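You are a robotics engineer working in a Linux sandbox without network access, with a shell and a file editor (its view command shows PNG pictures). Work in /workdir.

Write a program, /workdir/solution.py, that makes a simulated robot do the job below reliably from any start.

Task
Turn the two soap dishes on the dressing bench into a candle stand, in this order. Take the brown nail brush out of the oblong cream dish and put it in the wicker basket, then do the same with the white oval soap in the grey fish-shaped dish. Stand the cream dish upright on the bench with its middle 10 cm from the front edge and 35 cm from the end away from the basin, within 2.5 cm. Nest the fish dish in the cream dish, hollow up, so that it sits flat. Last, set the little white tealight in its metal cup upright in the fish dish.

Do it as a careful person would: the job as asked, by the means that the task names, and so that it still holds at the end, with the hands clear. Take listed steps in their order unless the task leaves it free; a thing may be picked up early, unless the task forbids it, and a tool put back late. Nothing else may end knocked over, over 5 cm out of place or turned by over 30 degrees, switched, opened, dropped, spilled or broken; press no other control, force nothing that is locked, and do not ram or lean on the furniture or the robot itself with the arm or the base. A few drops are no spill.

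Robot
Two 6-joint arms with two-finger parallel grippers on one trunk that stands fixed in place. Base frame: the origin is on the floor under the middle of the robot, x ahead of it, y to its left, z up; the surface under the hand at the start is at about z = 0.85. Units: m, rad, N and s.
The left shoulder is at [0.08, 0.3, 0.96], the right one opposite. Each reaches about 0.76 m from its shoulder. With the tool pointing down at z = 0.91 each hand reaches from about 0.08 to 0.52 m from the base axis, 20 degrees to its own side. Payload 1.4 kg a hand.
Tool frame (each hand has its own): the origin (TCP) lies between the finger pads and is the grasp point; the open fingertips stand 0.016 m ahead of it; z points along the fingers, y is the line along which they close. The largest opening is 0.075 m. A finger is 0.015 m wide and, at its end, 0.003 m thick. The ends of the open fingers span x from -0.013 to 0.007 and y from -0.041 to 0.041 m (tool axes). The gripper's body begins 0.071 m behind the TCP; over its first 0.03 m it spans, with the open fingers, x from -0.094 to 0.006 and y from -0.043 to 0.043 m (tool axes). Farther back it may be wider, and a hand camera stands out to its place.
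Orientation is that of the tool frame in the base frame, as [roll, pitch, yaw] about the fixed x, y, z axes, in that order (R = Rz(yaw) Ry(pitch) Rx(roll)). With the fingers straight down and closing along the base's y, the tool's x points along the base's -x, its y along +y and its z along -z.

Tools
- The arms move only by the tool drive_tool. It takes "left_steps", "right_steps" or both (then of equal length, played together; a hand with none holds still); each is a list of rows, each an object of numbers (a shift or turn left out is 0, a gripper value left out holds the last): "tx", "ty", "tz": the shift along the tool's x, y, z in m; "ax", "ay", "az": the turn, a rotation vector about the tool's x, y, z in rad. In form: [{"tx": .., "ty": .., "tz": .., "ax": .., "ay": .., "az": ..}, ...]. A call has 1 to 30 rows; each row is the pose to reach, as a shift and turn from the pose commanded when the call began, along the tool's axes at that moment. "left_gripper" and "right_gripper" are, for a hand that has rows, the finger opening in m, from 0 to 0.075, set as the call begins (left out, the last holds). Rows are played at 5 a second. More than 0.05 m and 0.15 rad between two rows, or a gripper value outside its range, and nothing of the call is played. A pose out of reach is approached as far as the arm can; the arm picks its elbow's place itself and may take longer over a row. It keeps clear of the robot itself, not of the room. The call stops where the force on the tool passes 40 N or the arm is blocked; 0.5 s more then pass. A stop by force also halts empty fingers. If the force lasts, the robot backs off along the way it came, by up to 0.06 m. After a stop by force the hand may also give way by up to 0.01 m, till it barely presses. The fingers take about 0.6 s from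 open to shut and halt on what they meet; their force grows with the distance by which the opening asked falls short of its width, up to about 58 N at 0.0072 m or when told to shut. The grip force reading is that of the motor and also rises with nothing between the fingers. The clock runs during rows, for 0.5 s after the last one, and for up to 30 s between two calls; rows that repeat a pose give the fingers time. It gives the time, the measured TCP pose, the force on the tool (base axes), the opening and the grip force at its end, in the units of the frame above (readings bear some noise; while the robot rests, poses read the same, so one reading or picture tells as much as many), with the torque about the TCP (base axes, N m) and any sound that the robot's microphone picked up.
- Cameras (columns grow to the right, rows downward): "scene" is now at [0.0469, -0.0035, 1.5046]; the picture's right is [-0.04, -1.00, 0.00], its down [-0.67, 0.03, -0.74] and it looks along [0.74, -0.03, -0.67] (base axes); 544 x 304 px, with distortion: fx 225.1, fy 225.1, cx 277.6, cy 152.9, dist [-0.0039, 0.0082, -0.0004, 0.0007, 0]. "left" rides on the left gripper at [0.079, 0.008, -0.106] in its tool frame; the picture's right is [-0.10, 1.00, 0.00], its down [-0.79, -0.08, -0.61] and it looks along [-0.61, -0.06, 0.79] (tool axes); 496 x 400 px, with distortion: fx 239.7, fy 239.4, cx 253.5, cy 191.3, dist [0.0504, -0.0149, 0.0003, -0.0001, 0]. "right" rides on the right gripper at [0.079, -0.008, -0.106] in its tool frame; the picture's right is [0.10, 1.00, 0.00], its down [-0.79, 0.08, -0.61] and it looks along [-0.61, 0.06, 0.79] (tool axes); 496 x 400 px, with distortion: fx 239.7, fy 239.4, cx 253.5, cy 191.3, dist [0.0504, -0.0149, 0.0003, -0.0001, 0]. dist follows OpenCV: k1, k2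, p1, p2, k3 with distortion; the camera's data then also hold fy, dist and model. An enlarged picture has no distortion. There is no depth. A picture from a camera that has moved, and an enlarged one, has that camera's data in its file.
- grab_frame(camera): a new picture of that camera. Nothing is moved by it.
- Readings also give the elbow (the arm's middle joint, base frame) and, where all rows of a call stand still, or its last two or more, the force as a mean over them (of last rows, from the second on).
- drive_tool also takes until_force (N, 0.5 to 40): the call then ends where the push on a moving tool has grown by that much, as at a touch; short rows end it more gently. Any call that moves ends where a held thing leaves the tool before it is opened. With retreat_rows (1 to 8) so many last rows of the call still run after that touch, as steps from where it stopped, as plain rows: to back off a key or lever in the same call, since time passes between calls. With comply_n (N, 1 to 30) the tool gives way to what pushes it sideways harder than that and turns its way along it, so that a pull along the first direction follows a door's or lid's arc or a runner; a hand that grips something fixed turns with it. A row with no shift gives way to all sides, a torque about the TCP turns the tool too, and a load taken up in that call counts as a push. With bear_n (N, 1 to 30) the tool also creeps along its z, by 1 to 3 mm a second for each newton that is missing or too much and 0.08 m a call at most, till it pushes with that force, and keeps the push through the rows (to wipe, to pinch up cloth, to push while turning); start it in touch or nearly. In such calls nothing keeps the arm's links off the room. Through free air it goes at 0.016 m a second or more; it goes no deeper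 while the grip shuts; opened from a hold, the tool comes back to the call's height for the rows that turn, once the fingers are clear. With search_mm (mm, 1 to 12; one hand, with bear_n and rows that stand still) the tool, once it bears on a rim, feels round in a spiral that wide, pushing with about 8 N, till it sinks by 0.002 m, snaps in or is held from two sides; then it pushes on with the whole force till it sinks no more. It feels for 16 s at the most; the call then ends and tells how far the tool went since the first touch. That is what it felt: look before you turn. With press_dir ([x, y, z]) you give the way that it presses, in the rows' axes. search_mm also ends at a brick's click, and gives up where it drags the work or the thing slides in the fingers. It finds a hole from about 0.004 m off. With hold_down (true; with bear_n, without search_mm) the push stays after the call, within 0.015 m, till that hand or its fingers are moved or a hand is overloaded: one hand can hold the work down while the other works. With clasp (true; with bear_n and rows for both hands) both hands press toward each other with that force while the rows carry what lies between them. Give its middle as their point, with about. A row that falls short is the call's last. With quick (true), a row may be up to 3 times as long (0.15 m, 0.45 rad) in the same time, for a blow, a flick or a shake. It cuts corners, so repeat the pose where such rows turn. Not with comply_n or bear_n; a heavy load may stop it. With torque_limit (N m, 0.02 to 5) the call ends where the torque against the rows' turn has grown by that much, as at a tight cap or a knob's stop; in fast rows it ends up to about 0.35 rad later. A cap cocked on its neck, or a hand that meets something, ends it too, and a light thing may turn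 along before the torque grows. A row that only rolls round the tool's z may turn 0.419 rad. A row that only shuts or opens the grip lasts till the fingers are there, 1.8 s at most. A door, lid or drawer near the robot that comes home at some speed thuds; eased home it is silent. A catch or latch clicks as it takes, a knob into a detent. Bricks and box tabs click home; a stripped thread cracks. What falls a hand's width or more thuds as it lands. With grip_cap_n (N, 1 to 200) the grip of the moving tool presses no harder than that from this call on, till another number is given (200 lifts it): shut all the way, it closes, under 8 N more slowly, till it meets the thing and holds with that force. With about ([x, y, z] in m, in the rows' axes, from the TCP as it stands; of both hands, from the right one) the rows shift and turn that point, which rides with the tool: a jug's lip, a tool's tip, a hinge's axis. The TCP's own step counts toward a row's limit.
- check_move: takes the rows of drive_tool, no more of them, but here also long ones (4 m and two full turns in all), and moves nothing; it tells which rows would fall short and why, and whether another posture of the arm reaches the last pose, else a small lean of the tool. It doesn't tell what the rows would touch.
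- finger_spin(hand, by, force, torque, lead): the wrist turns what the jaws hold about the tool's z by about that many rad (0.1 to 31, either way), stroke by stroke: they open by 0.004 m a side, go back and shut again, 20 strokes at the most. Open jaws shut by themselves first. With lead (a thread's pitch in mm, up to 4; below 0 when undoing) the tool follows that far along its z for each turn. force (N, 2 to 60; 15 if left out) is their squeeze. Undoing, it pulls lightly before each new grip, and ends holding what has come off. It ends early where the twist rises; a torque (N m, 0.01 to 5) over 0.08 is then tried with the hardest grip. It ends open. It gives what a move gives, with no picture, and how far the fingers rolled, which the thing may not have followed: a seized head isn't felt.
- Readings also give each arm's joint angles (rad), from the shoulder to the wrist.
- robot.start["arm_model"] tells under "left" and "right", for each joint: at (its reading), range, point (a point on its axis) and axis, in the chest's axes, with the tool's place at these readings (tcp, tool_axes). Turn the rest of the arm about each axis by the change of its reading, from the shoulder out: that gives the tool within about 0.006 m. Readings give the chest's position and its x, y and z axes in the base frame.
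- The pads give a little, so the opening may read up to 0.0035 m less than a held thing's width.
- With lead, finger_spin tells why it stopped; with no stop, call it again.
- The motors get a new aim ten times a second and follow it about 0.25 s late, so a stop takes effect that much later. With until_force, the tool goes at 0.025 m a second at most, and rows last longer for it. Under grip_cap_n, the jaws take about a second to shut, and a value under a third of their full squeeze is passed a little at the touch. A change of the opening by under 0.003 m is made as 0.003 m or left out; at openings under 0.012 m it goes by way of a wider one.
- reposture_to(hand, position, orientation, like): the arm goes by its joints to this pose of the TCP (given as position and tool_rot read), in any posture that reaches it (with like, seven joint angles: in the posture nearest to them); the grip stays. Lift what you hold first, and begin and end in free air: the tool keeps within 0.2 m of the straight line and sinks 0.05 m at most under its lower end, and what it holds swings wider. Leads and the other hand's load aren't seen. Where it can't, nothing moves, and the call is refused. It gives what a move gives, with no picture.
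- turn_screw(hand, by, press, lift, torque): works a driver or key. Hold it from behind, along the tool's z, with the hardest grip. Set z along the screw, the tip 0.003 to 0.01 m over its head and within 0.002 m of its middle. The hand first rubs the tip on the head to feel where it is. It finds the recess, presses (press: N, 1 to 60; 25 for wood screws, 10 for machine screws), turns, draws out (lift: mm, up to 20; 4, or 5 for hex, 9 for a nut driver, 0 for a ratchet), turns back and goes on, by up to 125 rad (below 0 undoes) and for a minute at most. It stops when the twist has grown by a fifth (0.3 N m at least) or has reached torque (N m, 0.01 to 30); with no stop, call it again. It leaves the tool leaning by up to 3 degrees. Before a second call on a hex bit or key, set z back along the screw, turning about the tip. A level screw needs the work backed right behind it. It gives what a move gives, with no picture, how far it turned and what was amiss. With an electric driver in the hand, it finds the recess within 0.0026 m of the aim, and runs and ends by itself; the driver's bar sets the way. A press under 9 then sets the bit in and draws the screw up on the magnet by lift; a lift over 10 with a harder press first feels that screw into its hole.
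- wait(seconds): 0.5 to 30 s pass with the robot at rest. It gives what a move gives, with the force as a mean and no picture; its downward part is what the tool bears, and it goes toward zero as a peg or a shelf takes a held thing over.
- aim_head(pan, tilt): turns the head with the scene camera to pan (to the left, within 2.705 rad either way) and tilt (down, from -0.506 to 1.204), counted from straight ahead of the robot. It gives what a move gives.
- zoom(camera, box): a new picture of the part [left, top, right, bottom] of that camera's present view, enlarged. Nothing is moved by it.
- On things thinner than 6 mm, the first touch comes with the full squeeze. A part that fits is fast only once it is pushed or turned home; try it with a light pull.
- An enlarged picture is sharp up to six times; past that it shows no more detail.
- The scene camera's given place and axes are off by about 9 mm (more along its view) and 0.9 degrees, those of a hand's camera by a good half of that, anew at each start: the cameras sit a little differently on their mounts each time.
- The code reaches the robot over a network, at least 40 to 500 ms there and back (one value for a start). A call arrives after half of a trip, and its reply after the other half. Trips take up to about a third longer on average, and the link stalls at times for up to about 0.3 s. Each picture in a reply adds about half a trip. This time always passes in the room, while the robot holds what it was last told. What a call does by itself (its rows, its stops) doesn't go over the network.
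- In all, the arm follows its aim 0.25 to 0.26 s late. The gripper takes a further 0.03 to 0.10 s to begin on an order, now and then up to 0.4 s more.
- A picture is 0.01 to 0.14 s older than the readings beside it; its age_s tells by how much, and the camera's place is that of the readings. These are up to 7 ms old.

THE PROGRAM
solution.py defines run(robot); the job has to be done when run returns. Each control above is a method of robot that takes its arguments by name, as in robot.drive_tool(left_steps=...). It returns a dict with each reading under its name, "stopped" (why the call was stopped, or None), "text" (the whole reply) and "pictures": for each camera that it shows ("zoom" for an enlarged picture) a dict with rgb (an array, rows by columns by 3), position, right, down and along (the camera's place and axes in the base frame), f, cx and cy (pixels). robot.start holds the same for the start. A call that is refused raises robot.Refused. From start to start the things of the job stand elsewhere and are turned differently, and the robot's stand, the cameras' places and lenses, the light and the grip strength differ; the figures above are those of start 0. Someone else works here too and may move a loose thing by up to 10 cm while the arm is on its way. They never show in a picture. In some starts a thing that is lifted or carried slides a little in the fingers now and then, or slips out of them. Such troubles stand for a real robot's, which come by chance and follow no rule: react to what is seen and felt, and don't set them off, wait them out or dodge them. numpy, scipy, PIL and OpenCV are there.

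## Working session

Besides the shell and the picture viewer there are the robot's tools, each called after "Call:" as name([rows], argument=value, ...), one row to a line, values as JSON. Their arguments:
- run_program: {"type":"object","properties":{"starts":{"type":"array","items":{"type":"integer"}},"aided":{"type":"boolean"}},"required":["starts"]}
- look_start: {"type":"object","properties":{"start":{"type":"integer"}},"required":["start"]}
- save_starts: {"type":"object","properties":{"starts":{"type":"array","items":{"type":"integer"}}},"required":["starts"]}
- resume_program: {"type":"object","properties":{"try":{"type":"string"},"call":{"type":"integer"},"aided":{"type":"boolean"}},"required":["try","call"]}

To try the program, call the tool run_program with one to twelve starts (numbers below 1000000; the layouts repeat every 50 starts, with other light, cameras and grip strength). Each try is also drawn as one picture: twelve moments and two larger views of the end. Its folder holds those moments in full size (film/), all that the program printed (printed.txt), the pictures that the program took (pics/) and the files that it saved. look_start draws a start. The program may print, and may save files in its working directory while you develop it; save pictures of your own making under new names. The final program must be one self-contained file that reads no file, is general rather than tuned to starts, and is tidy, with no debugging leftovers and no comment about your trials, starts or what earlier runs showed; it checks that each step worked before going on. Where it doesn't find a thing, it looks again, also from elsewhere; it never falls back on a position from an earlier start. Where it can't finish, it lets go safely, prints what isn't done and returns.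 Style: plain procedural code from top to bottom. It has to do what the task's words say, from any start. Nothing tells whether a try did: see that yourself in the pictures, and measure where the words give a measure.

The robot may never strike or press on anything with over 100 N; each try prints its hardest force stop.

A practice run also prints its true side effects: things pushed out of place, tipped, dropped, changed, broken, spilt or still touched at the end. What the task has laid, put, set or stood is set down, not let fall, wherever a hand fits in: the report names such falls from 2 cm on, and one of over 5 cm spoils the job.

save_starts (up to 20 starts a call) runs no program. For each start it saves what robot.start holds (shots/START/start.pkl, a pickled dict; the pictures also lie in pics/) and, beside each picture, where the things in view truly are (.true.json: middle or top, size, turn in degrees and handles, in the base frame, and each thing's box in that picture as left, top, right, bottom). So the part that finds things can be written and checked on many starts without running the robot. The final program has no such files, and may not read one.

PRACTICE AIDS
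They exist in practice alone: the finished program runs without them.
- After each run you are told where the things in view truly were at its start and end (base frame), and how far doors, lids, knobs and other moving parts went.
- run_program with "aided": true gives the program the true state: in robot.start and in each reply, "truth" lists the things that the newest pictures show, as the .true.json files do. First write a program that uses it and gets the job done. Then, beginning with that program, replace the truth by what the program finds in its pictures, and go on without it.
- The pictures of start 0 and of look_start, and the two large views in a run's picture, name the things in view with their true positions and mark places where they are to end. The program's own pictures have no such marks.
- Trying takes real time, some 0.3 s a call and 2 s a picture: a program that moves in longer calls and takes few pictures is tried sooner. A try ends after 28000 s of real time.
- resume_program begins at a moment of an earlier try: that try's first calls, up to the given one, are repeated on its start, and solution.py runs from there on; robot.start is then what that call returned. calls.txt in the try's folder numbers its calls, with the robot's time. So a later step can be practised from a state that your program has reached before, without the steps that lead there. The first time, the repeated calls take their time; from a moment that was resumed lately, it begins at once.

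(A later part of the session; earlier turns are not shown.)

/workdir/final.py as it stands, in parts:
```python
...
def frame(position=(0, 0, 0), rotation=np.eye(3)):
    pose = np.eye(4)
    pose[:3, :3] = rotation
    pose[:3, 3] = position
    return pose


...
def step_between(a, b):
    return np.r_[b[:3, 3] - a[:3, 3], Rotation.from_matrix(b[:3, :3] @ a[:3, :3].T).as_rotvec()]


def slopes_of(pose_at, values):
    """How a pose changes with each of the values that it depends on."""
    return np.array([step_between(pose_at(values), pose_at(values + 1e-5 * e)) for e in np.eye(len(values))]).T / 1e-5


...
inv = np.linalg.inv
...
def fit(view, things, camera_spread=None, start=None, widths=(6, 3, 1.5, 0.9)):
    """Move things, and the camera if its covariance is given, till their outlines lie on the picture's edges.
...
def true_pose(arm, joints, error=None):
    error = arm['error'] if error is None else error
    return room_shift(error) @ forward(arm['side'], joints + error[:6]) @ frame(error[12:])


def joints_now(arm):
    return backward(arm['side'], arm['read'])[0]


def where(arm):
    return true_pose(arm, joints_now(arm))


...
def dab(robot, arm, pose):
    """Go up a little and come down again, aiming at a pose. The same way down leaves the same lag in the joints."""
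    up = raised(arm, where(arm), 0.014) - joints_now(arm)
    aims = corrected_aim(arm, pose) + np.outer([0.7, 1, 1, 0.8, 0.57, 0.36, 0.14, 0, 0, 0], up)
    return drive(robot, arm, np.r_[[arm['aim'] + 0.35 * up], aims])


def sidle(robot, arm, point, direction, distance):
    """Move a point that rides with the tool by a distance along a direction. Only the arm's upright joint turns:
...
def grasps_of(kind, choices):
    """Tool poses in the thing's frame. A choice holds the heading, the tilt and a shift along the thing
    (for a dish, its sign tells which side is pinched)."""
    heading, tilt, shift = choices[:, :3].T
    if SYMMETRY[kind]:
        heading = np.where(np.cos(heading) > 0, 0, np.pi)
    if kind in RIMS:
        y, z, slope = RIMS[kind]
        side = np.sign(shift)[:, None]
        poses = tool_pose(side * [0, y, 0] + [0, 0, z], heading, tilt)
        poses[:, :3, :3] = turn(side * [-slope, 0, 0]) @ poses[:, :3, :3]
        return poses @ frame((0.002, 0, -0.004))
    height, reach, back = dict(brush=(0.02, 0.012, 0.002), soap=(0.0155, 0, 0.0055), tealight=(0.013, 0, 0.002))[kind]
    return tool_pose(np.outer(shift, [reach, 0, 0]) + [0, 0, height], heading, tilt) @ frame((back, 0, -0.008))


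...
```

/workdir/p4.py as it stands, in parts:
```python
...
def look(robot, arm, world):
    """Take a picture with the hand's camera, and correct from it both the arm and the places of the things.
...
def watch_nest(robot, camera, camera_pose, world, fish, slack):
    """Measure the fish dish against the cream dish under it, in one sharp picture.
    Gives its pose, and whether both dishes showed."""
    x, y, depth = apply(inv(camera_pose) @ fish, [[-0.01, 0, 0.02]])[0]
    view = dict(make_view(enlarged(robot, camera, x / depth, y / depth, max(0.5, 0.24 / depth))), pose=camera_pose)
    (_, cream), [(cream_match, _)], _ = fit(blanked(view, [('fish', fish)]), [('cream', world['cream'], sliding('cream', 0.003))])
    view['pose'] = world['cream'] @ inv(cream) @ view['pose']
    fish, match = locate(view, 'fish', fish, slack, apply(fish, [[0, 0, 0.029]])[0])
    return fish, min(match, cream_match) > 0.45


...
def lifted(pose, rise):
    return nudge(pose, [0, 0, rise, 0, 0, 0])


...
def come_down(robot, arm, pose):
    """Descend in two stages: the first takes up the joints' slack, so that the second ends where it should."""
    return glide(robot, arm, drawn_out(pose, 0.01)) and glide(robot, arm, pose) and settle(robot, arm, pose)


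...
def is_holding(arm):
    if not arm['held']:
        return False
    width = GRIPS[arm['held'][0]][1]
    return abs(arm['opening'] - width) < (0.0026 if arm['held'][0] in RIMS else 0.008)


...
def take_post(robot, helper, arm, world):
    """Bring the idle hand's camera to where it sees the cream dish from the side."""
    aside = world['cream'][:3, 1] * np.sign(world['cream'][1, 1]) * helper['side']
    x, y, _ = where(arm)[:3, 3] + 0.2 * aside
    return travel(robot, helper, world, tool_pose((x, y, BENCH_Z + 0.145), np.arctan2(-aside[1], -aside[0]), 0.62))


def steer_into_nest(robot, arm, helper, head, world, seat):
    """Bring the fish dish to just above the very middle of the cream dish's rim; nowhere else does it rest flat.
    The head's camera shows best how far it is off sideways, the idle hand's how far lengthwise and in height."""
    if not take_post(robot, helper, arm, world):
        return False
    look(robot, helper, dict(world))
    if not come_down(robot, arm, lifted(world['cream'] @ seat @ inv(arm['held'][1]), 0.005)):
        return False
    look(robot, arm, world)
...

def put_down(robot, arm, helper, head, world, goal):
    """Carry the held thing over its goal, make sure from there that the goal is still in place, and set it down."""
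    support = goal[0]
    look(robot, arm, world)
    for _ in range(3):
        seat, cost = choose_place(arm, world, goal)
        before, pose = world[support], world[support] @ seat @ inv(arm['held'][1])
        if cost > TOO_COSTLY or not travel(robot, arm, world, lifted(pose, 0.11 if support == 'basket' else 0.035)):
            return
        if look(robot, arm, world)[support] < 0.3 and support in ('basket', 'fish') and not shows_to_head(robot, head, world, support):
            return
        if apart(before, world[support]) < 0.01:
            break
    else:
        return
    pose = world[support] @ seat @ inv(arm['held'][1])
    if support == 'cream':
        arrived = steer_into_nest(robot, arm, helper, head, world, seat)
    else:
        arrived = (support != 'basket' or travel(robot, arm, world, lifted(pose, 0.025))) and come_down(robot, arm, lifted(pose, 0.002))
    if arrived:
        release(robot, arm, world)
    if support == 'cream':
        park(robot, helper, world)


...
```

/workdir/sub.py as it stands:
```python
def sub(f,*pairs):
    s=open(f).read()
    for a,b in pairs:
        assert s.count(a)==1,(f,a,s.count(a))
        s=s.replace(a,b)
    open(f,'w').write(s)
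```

```bash
cd /workdir; cat dev.py e3.py; cat t30.py; cat sl.sh sr.sh
```

```text
# ================= development harness =================
import pickle as _pk, time as _tm, json as _js, traceback as _tb
_LOG=open('log.txt','w');_S=dict(n=0,clock=0,truth=None,views=0)
np.set_printoptions(linewidth=250,suppress=True,precision=1)
_T0=_tm.time()
def _say(*a): print('[%d %.0f/%.0f]'%(_S['n'],_S['clock'],_tm.time()-_T0),*a,file=_LOG,flush=True)
_NAMES=dict(cream='soap dish',fish='fish soap dish',brush='worn nail brush',soap='guest soap',tealight='tealight',basket='guest basket')
def _truth():
    return {k:t for k,n in _NAMES.items() for t in (_S['truth'] or []) if t['name']==n and 'centre' in t}
def _tr(k):
    t=_truth().get(k);return '' if t is None else '%s true %s yaw %s tilt %s foot %s'%(k,t['centre'],t.get('yaw'),t.get('tilt'),t['foot_top_z'][0])
def _pz(T): return '(%.1f %.1f %.1f y%.0f l%.1f)'%(*(T[:3,3]*1000),np.degrees(yaw_of(T)),np.degrees(lean_of(T)))
class _R:
    def __init__(s,r): s.r=r;s.start=r.start;s.Refused=r.Refused
    def __getattr__(s,name):
        def call(**kw):
            try: rep=getattr(s.r,name)(**kw)
            except s.Refused as e: _say('!! refused',name,str(e)[:200]);raise
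            _S['n']+=1;_S['clock']=rep.get('clock',_S['clock']);_S['rep']=rep
            if rep.get('truth') is not None and rep.get('pictures'): _S['truth']=rep['truth']
            extra=[l for l in rep['text'].split('\n') if ':' not in l or 'reach' in l or 'ound' in l or 'heard' in l] if name=='drive_tool' else []
            if rep.get('stopped') or extra: _say('!!',name,rep.get('stopped'),extra)
            return rep
        return call
def _wrap(name,after):
    f=globals()[name]
    def g(*a,**k):
        r=f(*a,**k);after(r,*a,**k);return r
    globals()[name]=g
def _keep(tag,view,world,**k):
    _S['views']+=1;_pk.dump(dict(k,rgb=view['rgb'],f=view['f'],centre=view['centre'],pose=view['pose'],world=dict(world),truth=_S['truth'],n=_S['n']),open('v%03d_%s.pkl'%(_S['n'],tag),'wb'))
def _tall(): return ' | '.join('%s %s y%s t%s'%(k[:3],t['centre'],t.get('yaw'),t.get('tilt')) for k,t in _truth().items())
def _survey(r,robot,head,world,*a):
    _say('survey',' '.join(k[:3]+_pz(T).replace(' l0.0','') for k,T in world.items()));_keep('head',r,world);_S['head']=head;_state(world)
    if _truth(): _say('   ',_tall())
_ARMS=[]
_wrap('new_arm',lambda r,*a:_ARMS.append(r))
def _state(world): _pk.dump(dict(arms=[{k:(v if k!='view' else dict(v,rgb=None,maps=None)) for k,v in a.items()} for a in _ARMS],world=world,head=_S.get('head')),open('s%03d.pkl'%_S['n'],'wb'))
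_look0=look
def look(robot,arm,world,*a,**k):
    T0=where(arm);w0=dict(world);h0=arm['held'];r=_look0(robot,arm,world,*a,**k)
    _say('look',arm['name'],'tcp',_pz(where(arm)),'corr',step_between(T0,where(arm))*np.repeat([1000,57.3],3),' '.join('%s %.2f/%.0f'%(k[:3],m,1000*np.linalg.norm(world[k][:3,3]-w0[k][:3,3])) for k,m in r.items() if m>0.05 and k in world and k in w0))
    if arm['held']: _say('    held %.2f'%_S.get('loc',0),step_between(h0[1],arm['held'][1])*np.repeat([1000,57.3],3),_pz(where(arm)@arm['held'][1]),_tr(arm['held'][0]))
    _keep(arm['name'],dict(arm['view'],pose=where(arm)@arm['mount']),world,held=arm['held'],held0=h0,tool=where(arm),before=w0,tool0=T0,mount=arm['mount'],joints=joints_now(arm));_state(world);return r
def _loc(r,view,*a): _S['loc']=r[1];_S['locview']=view
_wrap('locate',_loc);_wrap('survey',_survey)
def _nest_truth():
    T={(t['name'],'top' in t):t for t in _S['truth'] or []};f,c,ff=T.get(('spa dish',True)),T.get(('soap dish',False)),T.get(('fish soap dish',False))
    return '' if not(f and c and ff) else 'true %s t%s y%s'%((np.array(f['top'])-c['centre'])*1000+[0,0,8],ff['tilt'],(ff['yaw']-c['yaw']+90)%180-90)
def _rel(world,F):
    d=F[:3,3]-world['cream'][:3,3];r=Rotation.from_matrix(F[:3,:3]).as_euler('xyz',degrees=True);r[2]=(r[2]-np.degrees(yaw_of(world['cream']))+90)%180-90
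    return '%s %s'%(d*1000,r)
def _watch(r,robot,cam,campose,world,fish,slack):
    _say('  watch %s %.2f %.2f'%(cam[0],_S['loc'],_S['crm']),r[1],'was',_rel(world,fish),'now',_rel(world,r[0]),_nest_truth());_keep('nest',_S['locview'],world,fish=r[0],fish0=fish,slack=slack)
_wrap('watch_nest',_watch)
_wrap('find_again',lambda r,view,world,kind,region:_S.get('head') and _say('  find',kind,r,'%.2f'%_S['srch'],_pz(world[kind]) if r else ''))
def _srch(r,*a,**k): _S['srch']=r[0]
_wrap('search',_srch)
_wrap('calibrate_mount',lambda r,robot,arm:r or _say('mount failed'))
_wrap('choose_place',lambda r,arm,*a,**k:_say('  place','%.2f'%r[1],_pz(r[0])) if r[1]>3 else 0)
_wrap('come_down',lambda r,robot,arm,pose,*a,**k:_say('down',arm['name'],r,_pz(pose),'miss',step_between(pose,where(arm))*np.repeat([1000,57.3],3),'lag',step_between(arm['read'],forward(arm['side'],arm['aim']))[:3]*1000,'F',_S['rep'][arm['name']+'_ft_force']))
_wrap('set_fingers',lambda r,robot,arm,opening,*a,**k:opening==0 and _say('shut',arm['opening'],_S['rep'][arm['name']+'_gripper_force']))
_wrap('grip',lambda r,robot,arm,world,kind,*a,**k:_say('PICK',kind,r,arm['opening']))
_wrap('next_move',lambda r,*a:_say('MOVE',r[2],r[1]['name'],r[3][0],r[3][1][:2,3].tolist(),'%.2f'%r[0]))
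_wrap('find_in_basket',lambda r,v,w,kind:_say('  inbasket',kind,r))
_wrap('shows_to_head',lambda r,*a:_say('  HEADCHECK',r,_S['fit']))
_wrap('seek',lambda r,robot,arms,w,kind,*a:_say('SEEK',kind,kind in w))
_wrap('release',lambda r,robot,arm,w:_say('RELEASE',arm['opening']))
_wrap('fit',lambda r,v,th,*a,**k:_S.update(fit=r[1],**(dict(crm=r[1][0][0]) if th[0][0]=='cream' else {})))
_wrap('put_down',lambda r,robot,arm,*a,**k:arm['held'] and _say('PUT FAILED',arm['opening']))
_wrap('dab',lambda r,robot,arm,pose:_say('   dab',step_between(pose@arm['held'][1],where(arm)@arm['held'][1])*np.repeat([1000,57.3],3)))
_wrap('sidle',lambda r,robot,arm,p,d,dist:_say('   sidle %.1f'%(dist*1000)))
_DR=[]
_drive0=drive
def drive(robot,arm,commands,**k):
    q0=joints_now(arm);c0=arm['aim'];r=_drive0(robot,arm,commands,**k)
    _DR.append(dict(n=_S['n'],name=arm['name'],q0=q0,c0=c0,cmd=np.array(commands),q=joints_now(arm),qr=_S['rep'][arm['name']+'_joint angles'],ok=r,held=arm['held'] and arm['held'][0],F=_S['rep'][arm['name']+'_ft_force'],k=k));return r
_run0=run
def run(robot):
    t=_tm.time()
    try: _run0(_R(robot))
    except Exception: _say(_tb.format_exc());print('CRASH')
    _pk.dump(_DR,open('drives.pkl','wb'));_say('end','%.0fs real'%(_tm.time()-t),'cpu %.0f'%_tm.process_time(),'MB',__import__('resource').getrusage(0).ru_maxrss//1000)
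def _load(run,n):
    s=_pk.load(open('/workdir/runs/%s/s%03d.pkl'%(run,n),'rb'));_ARMS.extend(s['arms']);_S['head']=s['head'];_S['n']=n
    for a in s['arms']:
        if 'aim' not in a: a['aim']=backward(a['side'],a['command'])[0]
    return s['arms'],s['head'],s['world']
def work(robot, arms, head, world):
    tries=collections.Counter()
    while steps_left(world,1)[0]!='fish' and sum(tries.values())<8:
        k=steps_left(world,1)[0];tries[k]+=1
        cost, arm, kind, goal = next_move(arms, world, k, GOALS[k], tries)
        move(robot, arm, arms[arm is arms[0]], head, world, kind, goal);view=survey(robot, head, world)
        if kind not in in_sight(world): find_in_basket(view, world, kind)
    for i in range(4):
        _say('EXP',i)
        cost, arm, kind, goal = next_move(arms, world, 'fish', GOALS['fish'], tries)
        tries[kind, arm['name']] += 1
        move(robot, arm, arms[arm is arms[0]], head, world, kind, goal);survey(robot, head, world)
        _say('RESULT',_nest_truth())
import sys,re,glob
for f in sorted(glob.glob('runs/%s*/log.txt'%sys.argv[1])):
    print(f[5:17]);last=''
    for l in open(f):
        l=re.sub(r' +',' ',l.strip()).replace('[ ','[')
        if 'EXP' in l: e=l.split('EXP')[1];last='';x=''
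        if 'MOVE fish' in l: arm=l.split()[4][0]
        if 'watch' in l: w=l.split('true')[-1]
        if 'RELEASE' in l and 'w' in dir(): last=w
        if 'e' in dir() and ('PICK fish False' in l or '!!' in l or 'PUT F' in l): x+=l[l.index(']')+1:][:24]
        if 'RESULT' in l: print(e,arm,'|',last,'->',l.split('true')[-1],x)
# usage: sl.sh run pattern [width]
grep -E "$2" runs/$1/log.txt | sed 's/^\[\([0-9]*\) [0-9]*\/[0-9]*\]/\1/; s/  */ /g; s/\[ /[/g' | cut -c1-${3:-170}
# usage: sr.sh run from to [width] [pattern]
awk -F'[][ ]' -v a=$2 -v b=$3 '($2>=a&&$2<=b)' runs/$1/log.txt | grep -E "${5:-.}" | sed 's/^\[\([0-9]*\) [0-9]*\/[0-9]*\]/\1/; s/  */ /g; s/\[ /[/g' | cut -c1-${4:-200}
```

```bash
cd /workdir; cat p1.py
```

```text
import collections
import functools

import cv2
import numpy as np
from scipy.spatial.transform import Rotation

BENCH_Z = 0.85

# ---------------------------------------------------------------- poses

def frame(position=(0, 0, 0), rotation=np.eye(3)):
    pose = np.eye(4)
    pose[:3, :3] = rotation
    pose[:3, 3] = position
    return pose


def turn(vector):
    return Rotation.from_rotvec(vector).as_matrix()


def standing(x, y, z, yaw):
    return frame((x, y, z), turn([0, 0, yaw]))


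def yaw_of(pose):
    return np.arctan2(pose[1, 0], pose[0, 0])


def lean_of(pose):
    return np.arccos(np.clip(pose[2, 2], -1, 1))


def apply(pose, points):
    """Points (m x 3) carried by one pose or by a stack of poses."""
    return np.asarray(points) @ np.swapaxes(pose[..., :3, :3], -1, -2) + pose[..., None, :3, 3]


def nudge(pose, step):
    """The pose shifted by step[:3] and turned about its own origin by step[3:], in outer axes."""
    return frame(pose[:3, 3] + step[:3], turn(step[3:]) @ pose[:3, :3])


def step_between(a, b):
    return np.r_[b[:3, 3] - a[:3, 3], Rotation.from_matrix(b[:3, :3] @ a[:3, :3].T).as_rotvec()]


def slopes_of(pose_at, values):
    """How a pose changes with each of the values that it depends on."""
    return np.array([step_between(pose_at(values), pose_at(values + 1e-5 * e)) for e in np.eye(len(values))]).T / 1e-5


def unit(v):
    return v / (np.linalg.norm(v, axis=-1, keepdims=True) + 1e-12)


inv = np.linalg.inv


def cheapest(cost, pool, rounds=30):
    """Refine a pool of trial rows by differential evolution. Gives the cheapest row and its cost."""
    random = np.random.default_rng(0)
    low, high = pool.min(0), pool.max(0)
    costs = np.concatenate([cost(part) for part in np.split(pool, range(500, len(pool), 500))])
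    for _ in range(rounds):
        keep = np.argsort(costs)[:40]
        a, b, c = pool[random.choice(keep, (3, 160))]
        trial = np.clip(a + (b - c) * random.uniform(0, 0.9, (160, 1)) ** 2
                        + random.normal(0, 0.004, a.shape) * (high - low), low, high)
        pool, costs = np.r_[pool[keep], trial], np.r_[costs[keep], cost(trial)]
    return pool[costs.argmin()], costs.min()


def scatter(ranges, count=3000):
    low, high = np.array(ranges, float).T
    return np.random.default_rng(1).uniform(low, high, (count, len(low)))

# ---------------------------------------------------------------- shapes
# A thing's frame has its origin under its middle, x along its length (the fish's tail at -x) and z up.

EDGE_HEIGHT = dict(cream=0.024, fish=0.029, brush=0.02, soap=0.017, tealight=0.016, basket=0.09)
SYMMETRY = dict(cream=np.pi, fish=2 * np.pi, brush=np.pi, soap=np.pi, tealight=0.0, basket=np.pi)
# From the bottom up: a later thing may lie in an earlier one and hide it.
LAYERS = ('basket', 'cream', 'fish', 'brush', 'soap', 'tealight')
# What holds other things: the height of its floor, and the half length and width within which they lie on it.
FLOORS = dict(basket=(0.008, 0.135, 0.095), cream=(0.010, 0.05, 0.035), fish=(0.004, 0.05, 0.035))
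NESTED_HEIGHT = 0.015


def resample(path, count):
    """Evenly spaced points and tangents along a path."""
    path = np.asarray(path, float)
    length = np.r_[0, np.cumsum(np.linalg.norm(np.diff(path, axis=0), axis=1))]
    at = (np.arange(count) + 0.5) / count * length[-1]
    ahead, behind, points = (np.stack([np.interp(at + d, length, c) for c in path.T], 1) for d in (1e-4, -1e-4, 0))
    return points, unit(ahead - behind)


def oval(a, b, z):
    angle = np.linspace(0, 2 * np.pi, 145)
    return np.c_[a * np.cos(angle), b * np.sin(angle), np.full(145, z)]


def oblong(a, b, radius, z):
    angle = (np.arange(4)[:, None] + np.linspace(0, 1, 10)).ravel() * np.pi / 2
    middle = np.repeat([[1, 1], [-1, 1], [-1, -1], [1, -1]], 10, 0) * [a - radius, b - radius]
    path = np.c_[middle + radius * np.c_[np.cos(angle), np.sin(angle)], np.full(40, z)]
    return np.r_[path, path[:1]]


@functools.lru_cache(None)
def body_parts(kind):
    """Points on the convex parts of a thing's outside, in its own frame."""
    parts = dict(brush=[[oblong(0.048, 0.023, 0.004, 0), oblong(0.047, 0.018, 0.004, 0.027)]],
                 soap=[[oval(0.032 * np.sin(a), 0.023 * np.sin(a), 0.0165 * (1 - np.cos(a))) for a in (0.4, 1, 1.57, 2.3)]],
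                 cream=[[oblong(0.055, 0.038, 0.02, 0), oblong(0.0625, 0.045, 0.025, 0.024)]],
                 fish=[[oval(0.038, 0.027, 0), oval(0.067, 0.0445, 0.029)], [oblong(0.012, 0.024, 0.004, 0.022) - [0.078, 0, 0]]],
                 tealight=[[oval(0.019, 0.019, 0), oval(0.019, 0.019, 0.017)]],
                 basket=[[oblong(0.148, 0.105, 0.033, 0.095)]])[kind]
    return [np.concatenate([resample(ring, 12 if kind in ('soap', 'tealight') else 24)[0] for ring in part]) for part in parts]


def body_points(kind):
    return np.concatenate(body_parts(kind))


def silhouette(points, eye):
    """The outline of a convex cloud of points, anticlockwise as seen from the eye."""
    toward = unit(eye - points.mean(0))
    across = unit(np.cross([0.01, 1, 0.02], toward))
    flat = (points - eye) @ np.c_[across, np.cross(toward, across)] / ((eye - points) @ toward)[:, None]
    hull = cv2.convexHull(flat.astype(np.float32) * 1000, returnPoints=False).ravel()
    return points[np.r_[hull, hull[0]]]


def egg_silhouette(eye):
    radii = np.array([0.0325, 0.0238, 0.0175])
    middle = np.array([0, 0, 0.017])
    away = (eye - middle) / radii
    far = np.linalg.norm(away)
    toward = away / far
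    across = unit(np.cross([0.01, 1, 0.02], toward))
    ring = oval(1, 1, 0)[:, :2] @ np.array([across, np.cross(toward, across)])
    return middle + radii * (toward / far + np.sqrt(1 - 1 / far ** 2) * ring)


def outline(kind, eye):
    """Edges of a thing in its own frame: points, tangents, and two ways in which (brightness, warmth, greenness)
    may change when crossing each edge outward, scaled so that a clear edge gives about 1 a pixel.
    A thick lip shows its edge a little farther out or lower where it faces the eye."""
    if kind == 'cream':
        edges = [(oblong(0.0623, 0.0449, 0.0254, 0.024), 72, [(-30, 0, 0)], (0.0004, 0)),
                 (oblong(0.0593, 0.0419, 0.0224, 0.024), 72, [(30, 0, 0)], (-0.0004, 0))]
    elif kind == 'fish':
        side = np.array([[-0.069, 0.0126, 0.0239], [-0.086, 0.0247, 0.0239]])
        notch = np.array([[-0.0894, 0.019, 0.0239], [-0.0847, 0, 0.0239], [-0.0894, -0.019, 0.0239]])
        bowl = np.r_[oval(0.0667, 0.0445, 0.0295), oval(0.068, 0.0465, 0.0282), oval(0.0648, 0.0445, 0.022),
                     oval(0.06, 0.0412, 0.012), oval(0.054, 0.0338, 0.004)]
        near = np.arctan2(eye[1] * 0.045, eye[0] * 0.068) + np.linspace(-1.2, 1.2, 30)
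        edges = [(silhouette(bowl, eye), 90, [(50, 0, -100), (-30, 0, 0)], (0, 0)),
                 (np.c_[0.0653 * np.cos(near), 0.044 * np.sin(near), np.full(30, 0.0307)], 36, [(50, 0, -100)], (0, 0))]
        edges += [(path, count, [(10, -40, 200)], (0, -0.0023))
                  for path, count in ((side, 9), (notch, 14), (side[::-1] * [1, -1, 1], 9))]
    elif kind == 'brush':
        block = np.r_[oblong(0.047, 0.0178, 0.004, 0.0254), oblong(0.047, 0.0178, 0.004, 0.0128)]
        edges = [(silhouette(block, eye), 72, [(0, -40, 0)], (0, 0))]
    elif kind == 'soap':
        edges = [(egg_silhouette(eye), 56, [(-30, 0, 0)], (0, 0))]
    elif kind == 'tealight':
        edges = [(oval(0.0182, 0.0182, 0.0163), 40, [(-20, 80, 0)], (0, 0.0006))]
    elif kind == 'basket':
        body = np.r_[oblong(0.148, 0.1052, 0.033, 0.093), oblong(0.143, 0.1002, 0.028, 0.1006),
                     oblong(0.1323, 0.0924, 0.0235, 0.0067)]
        edges = [(silhouette(body, eye), 160, [(0, -12, -25)], (0, 0))]
    elif kind == 'bench':
        edges = [([[0, 0, -0.003], [0, -0.8, -0.003]], 120, [(-40, 0, 0)], (0, 0))]
    else:
        finger = np.array([[-0.0352, 0.0375, -0.025], [-0.0086, 0.0375, 0.0135], [0.0047, 0.0375, 0.016],
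                           [0.0047, 0.0404, 0.016], [0.006, 0.0442, -0.012], [0.007, 0.0506, -0.03]])
        edges = [(path[i:i + 2], count, [(10, 0, 0)], (0, 0))
                 for path in (finger[::-1], finger * [1, -1, 1]) for i, count in enumerate((12, 8, 3, 8, 12))]
    parts = []
    for path, count, changes, (out, up) in edges:
        points, tangents = resample(path, count)
        outward = np.cross(tangents, [0, 0, 1])
        facing = np.tanh(3 * np.sum(outward * unit(eye - points), 1))[:, None]
        parts.append((points + facing * (out * outward + [0, 0, up]), tangents,
                      np.tile(changes[0] + changes[-1], (count, 1))))
    return [np.concatenate(column) for column in zip(*parts)]

# ---------------------------------------------------------------- pictures

FINE = (3, 2, 1.5, 0.9)


def make_view(picture):
    """A distortion-free picture as maps of log brightness, warmth and greenness, with its camera."""
    rgb = picture['rgb']
    f, cx, cy = picture['f'], picture['cx'], picture['cy']
    if 'dist' in picture:
        lens = np.array([[f, 0, cx], [0, picture['fy'], cy], [0, 0, 1]])
        rgb = cv2.undistort(rgb, lens, np.array(picture['dist']), None, np.array([[f, 0, cx], [0, f, cy], [0, 0, 1]]))
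    red, green, blue = np.moveaxis(np.log(cv2.GaussianBlur(rgb.astype(np.float32), (0, 0), 0.6) + 8), -1, 0)
    maps = np.dstack([(red + green + blue) / 3, red - blue, green - (red + blue) / 2])
    maps[..., 1:] = cv2.GaussianBlur(maps[..., 1:], (0, 0), 0.8)
    light = maps[..., 0] > np.percentile(maps[..., 0], 50)
    maps -= np.median(maps[light], 0)
    glare = np.clip((np.median(rgb[light], 0).max() - 215) / 30, 0, 1)
    soft = cv2.blur(maps, (5, 5))
    hand = cv2.morphologyEx(((soft[..., 0] < -0.75) & (soft[..., 1] < 0.13)).astype(np.uint8), cv2.MORPH_OPEN,
                            np.ones((3, 3), np.uint8))
    count, label, stats, _ = cv2.connectedComponentsWithStats(hand)
    hand = (hand > 0) & (stats[label, cv2.CC_STAT_AREA] > 1500)
    free = 1 - cv2.dilate((hand | (rgb.max(2) == 0)).astype(np.uint8), np.ones((11, 11), np.uint8))
    u, _, vt = np.linalg.svd(np.c_[picture['right'], picture['down'], picture['along']])
    return dict(rgb=rgb, maps=maps, glare=glare, free=free.astype(np.float32), f=f, centre=np.array([cx, cy]),
                pose=frame(picture['position'], u @ vt))


def project(view, points, pose=None):
    local = apply(inv(view['pose'] if pose is None else pose), points)
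    return view['centre'] + view['f'] * local[..., :2] / np.maximum(local[..., 2:], 1e-3)


def sample(image, pixels):
    pixels = np.clip(pixels, -100, 5000).astype(np.float32)
    flat = pixels.reshape(-1, pixels.shape[-2] if pixels.ndim > 2 else 1, 2)
    values = cv2.remap(image, flat, None, cv2.INTER_LINEAR)
    return values.reshape(pixels.shape[:-1] + image.shape[2:])


def blanked(view, things):
    """The view without the parts that the given things, as (kind, pose), cover."""
    free = view['free'].copy()
    for kind, pose in things:
        for part in body_parts(kind):
            if apply(inv(view['pose']) @ pose, part)[:, 2].min() > 0.01:
                hull = cv2.convexHull(np.int32(np.clip(project(view, apply(pose, part)), -2000, 2000)))
                cv2.fillConvexPoly(free, hull, 0)
                cv2.polylines(free, [hull], True, 0, 5)
    return dict(view, free=free)


def find_edges(view, kind, pose, reach):
    """For each point of a thing's outline, the edges that the picture shows across it within reach pixels."""
    camera = view['pose']
    points, tangents, change = outline(kind, apply(inv(pose), [camera[:3, 3]])[0])
    points, tangents = apply(pose, points), tangents @ pose[:3, :3].T
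    pixels = project(view, points, camera)
    along = unit(project(view, points + 1e-4 * tangents, camera) - pixels)
    normal = np.c_[-along[:, 1], along[:, 0]]
    offsets = np.arange(-reach - 1.5, reach + 1.6, 0.5)
    line = pixels[:, None] + offsets[:, None] * normal[:, None]
    profile = sum(sample(view['maps'], line + k * along[:, None]) for k in (-1.3, 0, 1.3)) / 3
    slope = np.einsum('njc,nkc->njk', profile[:, 3:] - profile[:, :-3], change.reshape(-1, 2, 3)).max(2) / 1.5
    before, here, after = slope[:, :-2], slope[:, 1:-1], slope[:, 2:]
    peak = (here > before) & (here >= after) & (here > 0)
    where = offsets[1:-4] + 0.75 + 0.25 * np.where(peak, (after - before) / (2 * here - before - after + 1e-9), 0)
    free = sample(view['free'], line[:, 2:-3]) > 0.99
    strength = np.where(peak & free, here ** 2 / (here ** 2 + 0.25), 0)
    local = apply(inv(camera), points)
    seen = free[:, free.shape[1] // 2] & (local[:, 2] > 0.03)
    pull = view['f'] / local[:, 2:] * np.c_[normal, -np.sum(normal * local[:, :2], 1) / local[:, 2]]
    return dict(points=points, pull=pull @ camera[:3, :3].T, where=where, strength=strength * seen[:, None],
                seen=seen, pixels=pixels, normal=normal)


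def edges_of_all(view, kinds, poses, reach):
    """The edges at each thing's outline, but for what lies on it. The first pose is the camera's."""
    view, things = dict(view, pose=poses[0]), list(zip(kinds, poses[1:]))
    return [find_edges(blanked(view, [thing for thing in things if kind in LAYERS[:3] and thing[0] in LAYERS[LAYERS.index(kind) + 1:]]),
                       kind, pose, reach) for kind, pose in things]


def match_of(edges):
    """How well an outline lies on edges (0 to 1), and what share of it is in view."""
    hits = (edges['strength'] * np.exp(-edges['where'] ** 2 / 2.0)).max(1)
    return hits.sum() / max(edges['seen'].sum(), 0.3 * len(hits)), edges['seen'].mean()


def fit(view, things, camera_spread=None, start=None, widths=(6, 3, 1.5, 0.9)):
    """Move things, and the camera if its covariance is given, till their outlines lie on the picture's edges.
    things: list of (kind, expected pose, six standard deviations). Gives the poses, camera first,
    each thing's match and the camera's remaining covariance."""
    expected = [view['pose']] + [pose for _, pose, _ in things]
    slack = np.concatenate([np.zeros(6)] + [s for _, _, s in things])
    prior = np.diag(1 / np.maximum(slack, 1e-6) ** 2)
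    if camera_spread is not None:
        prior[:6, :6] = inv(camera_spread + 1e-12 * np.eye(6))
    kinds, poses = [kind for kind, _, _ in things], list(expected if start is None else start)
    for width in widths:
        rows, wheres, strengths = [], [], []
        for i, edges in enumerate(edges_of_all(view, kinds, poses, np.ceil(2.5 * width)), 1):
            row = np.zeros((len(edges['pull']), len(slack)))
            for k, sign in ((0, -1), (i, 1)):
                arm = edges['points'] - poses[k][:3, 3]
                row[:, 6 * k:6 * k + 6] = sign * np.c_[edges['pull'], np.cross(arm, edges['pull'])]
            rows.append(row * edges['seen'][:, None])
            wheres.append(edges['where'])
            strengths.append(edges['strength'])
        rows, where, strength = np.concatenate(rows), np.concatenate(wheres), np.concatenate(strengths)
        drift = np.concatenate([step_between(a, b) for a, b in zip(expected, poses)])
        step = np.zeros(len(slack))
        for _ in range(8):
            weight = strength ** 2 * np.exp(-(where - (rows @ step)[:, None]) ** 2 / (2 * width ** 2))
            weight /= (weight.sum(1, keepdims=True) + 0.15) * (1.5 + width ** 2)
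            normal = rows.T @ (rows * weight.sum(1)[:, None]) + prior
            step = np.linalg.solve(normal, rows.T @ (weight * where).sum(1) - prior @ drift)
        poses = [nudge(pose, step[6 * k:6 * k + 6]) for k, pose in enumerate(poses)]
    return poses, [match_of(edges) for edges in edges_of_all(view, kinds, poses, 3)], inv(normal)[:6, :6]


def plan_view(view, low, high, z, pitch):
    """The picture laid flat on the plane at height z: maps and visibility over a grid of x and y."""
    xs, ys = np.arange(low[0], high[0], pitch), np.arange(low[1], high[1], pitch)
    grid = np.dstack(np.meshgrid(xs, ys, [z], indexing='ij'))
    pixels = project(view, grid)
    return xs, ys, sample(view['maps'], pixels), sample(view['free'], pixels) > 0.99


def has_colour(view, kind, pose):
    """Whether the picture has the thing's own brightness, warmth and greenness where it would be.
    An overexposed picture tells colours less well."""
    patches = dict(
        cream=[(oblong(0.056, 0.039, 0.02, 0.022), (-1.0, -0.02, 0.012), (0.1, 0.16, 0.06))],
        fish=[(oval(0.058, 0.038, 0.025), (-1.0, -0.06, 0.002), (0.15, 0.1, 0.02)),
              (oval(0.004, 0.008, 0.026) + [-0.078, 0, 0], (-0.9, 0.0, -0.04), (0.1, 0.16, -0.004))],
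        brush=[(oblong(0.035, 0.01, 0.005, 0.026), (-1.3, 0.12, 0.01), (-0.1, 0.3, 0.048)),
               (oblong(0.06, 0.034, 0.01, 0.02), (-1.2, -0.1, -0.1), (0.4, 0.2, 0.045))],
        soap=[(oval(0.015, 0.01, 0.025), (-0.25, -0.1, -0.014), (0.6, 0.03, 0.006))],
        tealight=[(oval(0.011, 0.011, 0.016), (-0.35, -0.2, -0.025), (0.6, -0.05, -0.002))],
        basket=[(oblong(0.14, 0.098, 0.03, 0.095), (-1.2, 0.25, 0.03), (0.1, 0.7, 0.12))])[kind]
    for path, low, high in patches:
        pixels = project(view, apply(pose, resample(path, 40)[0]))
        free = sample(view['free'], pixels) > 0.99
        if free.sum() > 5:
            colour = np.median(sample(view['maps'], pixels[free]), 0)
            if (np.maximum(low - colour, colour - high) > view['glare'] * np.array([0.1, 0.07, 0.04])).any():
                return False
    return True


def edge_finder(maps, free):
    """Gives a function that maps where a picture has an edge of a given direction and change of colour."""
    slopes = np.gradient(cv2.GaussianBlur(maps, (0, 0), 0.8), axis=(0, 1))
    not_wicker = cv2.blur(maps[..., 1], (7, 7)) < 0.27

    @functools.lru_cache(None)
    def response(sector, changes, wicker, width):
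        found = []
        for change in {changes[:3], changes[3:]}:
            first, second = (slope @ np.float32(change) for slope in slopes)
            across = np.maximum(first * np.cos(sector * np.pi / 8) + second * np.sin(sector * np.pi / 8), 0)
            strength = free * (wicker | not_wicker) * across ** 4 / (first ** 2 + second ** 2 + 0.1) ** 2
            found.append(cv2.blur(cv2.dilate(np.float32(strength), np.ones((3, 3), np.uint8)), (width, width)))
        return np.max(found, 0)
    return response


def sectors_of(normals):
    return np.round(np.arctan2(normals[:, 1], normals[:, 0]) / np.pi * 8).astype(int) % 16


def search(view, kind, foot, low, high, keep=4):
    """Look for a thing standing at height foot anywhere in a rectangle. Gives the best match and its pose."""
    pitch, margin = (0.004, 60) if kind == 'basket' else (0.0015, 70)
    z = foot + EDGE_HEIGHT[kind]
    xs, ys, maps, free = plan_view(view, np.array(low) - margin * pitch, np.array(high) + margin * pitch, z, pitch)
    response = edge_finder(maps, cv2.erode(free.astype(np.uint8), np.ones((5, 5), np.uint8)))
    eye, middle = view['pose'][:3, 3], (np.array(low) + high) / 2
    rows, columns = len(xs) - 2 * margin, len(ys) - 2 * margin
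    best, best_yaw = np.full((rows, columns), -1.0), np.zeros((rows, columns))
    for yaw in np.arange(0, SYMMETRY[kind] + 0.01, np.radians(7.5)):
        pose = standing(*middle, foot, yaw)
        points, tangents, changes = (part[::2] for part in outline(kind, apply(inv(pose), [eye])[0]))
        rays = [apply(pose, points + k * tangents) - eye for k in (0, 1e-4)]
        flat, ahead = (eye[:2] + ray[:, :2] * (z - eye[2]) / ray[:, 2:] for ray in rays)
        cells = np.clip(np.round((flat - middle) / pitch).astype(int) + margin, 0, 2 * margin)
        total = sum(response(sector, tuple(change), kind == 'basket', 3)[i:i + rows, j:j + columns]
                    for (i, j), sector, change in zip(cells, (sectors_of(ahead - flat) - 4) % 16, changes))
        best_yaw[total > best] = yaw
        best = np.maximum(best, total)
    found = []
    for _ in range(keep):
        i, j = np.unravel_index(best.argmax(), best.shape)
        guess = standing(xs[i + margin], ys[j + margin], foot, best_yaw[i, j])
        best[max(i - 6, 0):i + 7, max(j - 6, 0):j + 7] = -1
        slack = sliding(kind, 0.02) + [0, 0, 0.007, 0, 0, 0]
        poses, [(match, seen)], _ = fit(view, [(kind, guess, slack)], widths=(4, 2.5, 1.5, 0.9))
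        found.append((match * min(1, seen / 0.8) * has_colour(view, kind, poses[1]), poses[1]))
    return max(found, key=lambda hit: hit[0])


def sliding(kind, distance):
    """The slack of a thing that stands upright and may lie that far from where it is expected."""
    return np.array([distance, distance, 0, 0, 0, 10 * distance if SYMMETRY[kind] else 0])


def likeliest_camera(view, things, spread):
    """The camera's pose, within its spread, from which the things' outlines meet the most edges."""
    response = edge_finder(view['maps'], view['free'])
    height, width = view['free'].shape
    points, keys = [], []
    for kind, pose, _ in things:
        edges = find_edges(view, kind, pose, 1)
        changes = outline(kind, apply(inv(pose), [view['pose'][:3, 3]])[0])[2]
        near = (np.abs(edges['pixels'] - view['centre']) < (0.6 * width, 0.6 * height)).all(1)
        points += list(edges['points'][near][::2])
        keys += [(sector, tuple(change), kind == 'basket', 5) for sector, change
                 in zip(sectors_of(edges['normal'][near, ::-1])[::2], changes[near][::2])]
    if not points:
        return view['pose']
    root = np.linalg.cholesky(spread)

    def cost(draws):
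        steps = draws @ root.T
        local = (np.array(points) - view['pose'][:3, 3] - steps[:, None, :3]) @ turn(steps[:, 3:]) @ view['pose'][:3, :3]
        pixels = view['centre'] + view['f'] * local[..., :2] / np.maximum(local[..., 2:], 0.01)
        columns, rows = np.clip(np.round(pixels), 0, (width - 1, height - 1)).astype(int).T
        return 0.4 * np.sum(draws ** 2, 1) - sum(response(*key)[row, column] for key, row, column in zip(keys, rows, columns))
    return nudge(view['pose'], root @ cheapest(cost, np.random.default_rng(2).normal(0, 1.1, (10000, 6)))[0])


def locate(view, kind, pose, slack, pivot):
    """The pose of a thing that may have shifted, and turned about a pivot, by the six standard deviations; and its match."""
    swing = np.block([[np.eye(3), np.cross(view['pose'][:3, 3] - pivot, np.eye(3))], [np.zeros((3, 3)), np.eye(3)]]) * slack
    things, found = [(kind, pose, np.zeros(6))], []
    starts = [nudge(view['pose'], swing @ draw) for draw in np.random.default_rng(3).normal(0, 0.4, (8, 6))]
    for start in [view['pose'], likeliest_camera(view, things, swing @ swing.T)] + starts:
        poses, [(match, _)], _ = fit(view, things, swing @ swing.T, [start, pose], FINE)
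        surprise = np.sum(np.linalg.solve(swing, step_between(view['pose'], poses[0])) ** 2)
        found.append((match - 0.006 * surprise, match, view['pose'] @ inv(poses[0]) @ pose))
    return max(found, key=lambda hit: hit[0])[:0:-1]


def locate_by_wick(view, pose, down):
    """The pose of a tealight that may have slid downward, from the thin dark line of its wick."""
    dark = cv2.morphologyEx(view['maps'][..., 0].copy(), cv2.MORPH_BLACKHAT, np.ones((7, 7), np.uint8))
    draws = np.random.default_rng(4).normal(0, 1, (20000, 4))
    shifts = 0.0012 * draws[:, :3] + 0.005 * draws[:, 3:] * down
    pixels = project(view, apply(pose, [[0, 0, 0.0175]]) + shifts)
    weights = np.exp(sample(cv2.GaussianBlur(dark, (0, 0), 1.5), pixels) / 0.015)
    return nudge(pose, np.r_[weights @ shifts / weights.sum(), 0, 0, 0])


def straight_steps(slope, stations, middle, slants):
    """For each row of a slope map, the step that shows along most of a straight line through it, and the line's slant."""
    steps = []
    for slant in slants:
        cuts = np.array([np.roll(slope[:, j], -int(round(slant * (j - middle)))) for j in stations])
        count = np.isfinite(cuts).sum(0)
        typical = np.take_along_axis(np.sort(cuts, 0), (0.3 * count).astype(int)[None], 0)[0]
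        steps.append(np.where(count > 0.5 * len(stations), typical, 0))
    step = np.max(steps, 0)
    return step * (step == cv2.dilate(step, np.ones((15, 1)))[:, 0]), slants[np.argmax(steps, 0)]


def find_bench_corner(view, beyond):
    """The corner of the bench top between its front edge and the end away from the basin,
    as a frame with x pointing to the back. The end lies at a y over beyond. None if either edge does not show."""
    pitch = 0.001
    xs, ys, maps, free = plan_view(view, (0.15, -0.2), (0.95, 0.65), BENCH_Z - 0.002, pitch)
    light = np.where(free, cv2.GaussianBlur(maps[..., 0], (0, 0), 1.2), np.nan)
    step, slant = straight_steps(np.gradient(light, axis=0), range(0, 500, 4), 250, np.arange(-0.1, 0.1, 0.004))
    fronts = np.flatnonzero((step > 0.012) & (xs < 0.6))
    if not len(fronts):
        return None
    i = fronts[-1]
    yaw = -np.arctan(slant[i])
    light[cv2.dilate(maps[..., 1], np.ones((9, 9))) > 0.2] = np.nan
    step, _ = straight_steps(-np.gradient(light, axis=1).T, range(i + 15, min(i + 380, len(xs)), 3), i,
                             np.tan(yaw) + np.arange(-0.032, 0.033, 0.004))
    ends = np.flatnonzero((step > 0.007) & (ys > beyond))
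    if not len(ends):
        return None
    return standing(xs[i] + slant[i] * (ys[ends[0]] - ys[250]), ys[ends[0]] + 0.004, BENCH_Z, yaw)
```

```bash
cd /workdir; cat > ed1.py <<'EOF'
from sub import sub
import re
s=open('p4.py').read()
a=s.index('def steer_into_nest');b=s.index('def put_down')
new='''def nest_miss(arm, in_hand, aim):
    """The shift and turn, in the aim's axes, that the held dish lacks; and what is left of them
    once the arm's upright joint has made up for the lengthwise part."""
    def held_at(joints):
        return inv(aim) @ true_pose(arm, joints) @ in_hand
    miss, swing = step_between(held_at(joints_now(arm)), np.eye(4)), slopes_of(held_at, joints_now(arm))[:, 0]
    return miss, miss - swing * miss[0] / swing[0]


def steer_into_nest(robot, arm, helper, head, world, seat):
    """Bring the fish dish to just above the very middle of the cream dish's rim; nowhere else does it rest flat.
    The head's camera shows best how far it is off sideways, the idle hand's how far lengthwise and in height."""
    if not take_post(robot, helper, arm, world):
        return False
    look(robot, helper, dict(world))
    if not come_down(robot, arm, lifted(world['cream'] @ seat @ inv(arm['held'][1]), 0.004)):
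        return False
    look(robot, arm, world)
    aim, in_hand = lifted(world['cream'] @ seat, 0.003), arm['held'][1]
    watchers = (('scene', head['pose'], [0.001, 0.002, 0.001, 0.01, 0.01, 0.02]),
                (helper['name'], helper['view']['pose'], [0.002, 0.0002, 0.002, 0.01, 0.01, 0.01]))
    for attempt in range(8):
        sightings = 0
        for camera, camera_pose, slack in watchers:
            fish, seen = watch_nest(robot, camera, camera_pose, world, where(arm) @ in_hand, slack)
            if seen:
                in_hand, sightings = inv(where(arm)) @ fish, sightings + 1
        if not sightings:
            return False
        tolerance = np.array([0.00025, 0.0022, 0.002, 0.025, 0.025, 0.04]) * (1 + 0.1 * attempt)
        if (np.abs(nest_miss(arm, in_hand, aim)[0]) < tolerance).all():
            break
        for _ in range(4):
            if (np.abs(nest_miss(arm, in_hand, aim)[1]) < tolerance).all():
                break
            if not dab(robot, arm, aim @ inv(in_hand)):
                return False
        lengthwise = nest_miss(arm, in_hand, aim)[0][0]
        if not sidle(robot, arm, (where(arm) @ in_hand)[:3, 3], aim[:3, 0], np.clip(lengthwise, -0.003, 0.003)):
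            return False
    return is_holding(arm)


'''
open('p4.py','w').write(s[:a]+new+s[b:])
sub('p4.py',("np.arctan2(-aside[1], -aside[0]), 0.62))","np.arctan2(-aside[1], -aside[0]), 0.72))"),
("""    (_, cream), [(cream_match, _)], _ = fit(blanked""","""    if camera != 'scene':
        view['free'][:len(view['free']) // 2] = 1
    (_, cream), [(cream_match, _)], _ = fit(blanked"""))
sub('p3.py',("return poses @ frame((0.002, 0, -0.004))","return poses @ frame((0.002, 0, -0.0065))"))
EOF
python3 ed1.py; sh mk.sh; cat final.py dev.py e3.py > solution.py; ls runs | tail -20; cat t32.py
```

```text
026_start302
026_start309
026_start316
026_start323
027_start330
027_start337
027_start344
027_start351
027_start358
027_start365
027_start372
027_start379
028_start309
028_start323
028_start379
029_start323
029_start330
029_start337
029_start358
030_start358
exec(open('t31.py').read().split('ims=[]')[0])
R=[]
for f in sorted(sum((glob.glob('runs/%s*/v*_nest.pkl'%a) for a in sys.argv[1:]),[])):
    run=f.split('/')[1];n=int(f.split('/')[2][1:4]);v,d=LV(run,n)
    if v['pose'][2,3]>1.3: continue
    v['free'][:len(v['free'])//2]=1;C=d['world']['cream'];F=d['fish0'];row=[]
    (_,c),[(m,_)],_=fit(blanked(v,[('fish',F)]),[('cream',C,sliding('cream',0.003))]);w=dict(v,pose=C@inv(c)@v['pose'])
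    for mode in (0,1):
        u=dict(w,free=w['free'].copy())
        if mode: cv2.fillConvexPoly(u['free'],cv2.convexHull(np.int32(project(w,apply(F,np.r_[oblong(0.015,0.034,0.004,0.014),oblong(0.015,0.034,0.004,0.03)]-[0.087,0,0])))),0)
        F2,m2=locate(u,'fish',F,np.array([0.002,0.0002,0.002,0.01,0.01,0.01]),apply(F,[[0,0,0.029]])[0])
        row+=[(rel(C,F2)[0]-truth(d)[0]),rel(C,F2)[1]]
    R.append(np.concatenate(row))
R=np.array(R);np.set_printoptions(precision=2);print(R.mean(0),R.std(0),sep='\n');print(np.round(R[:,6]-R[:,0],1))
```

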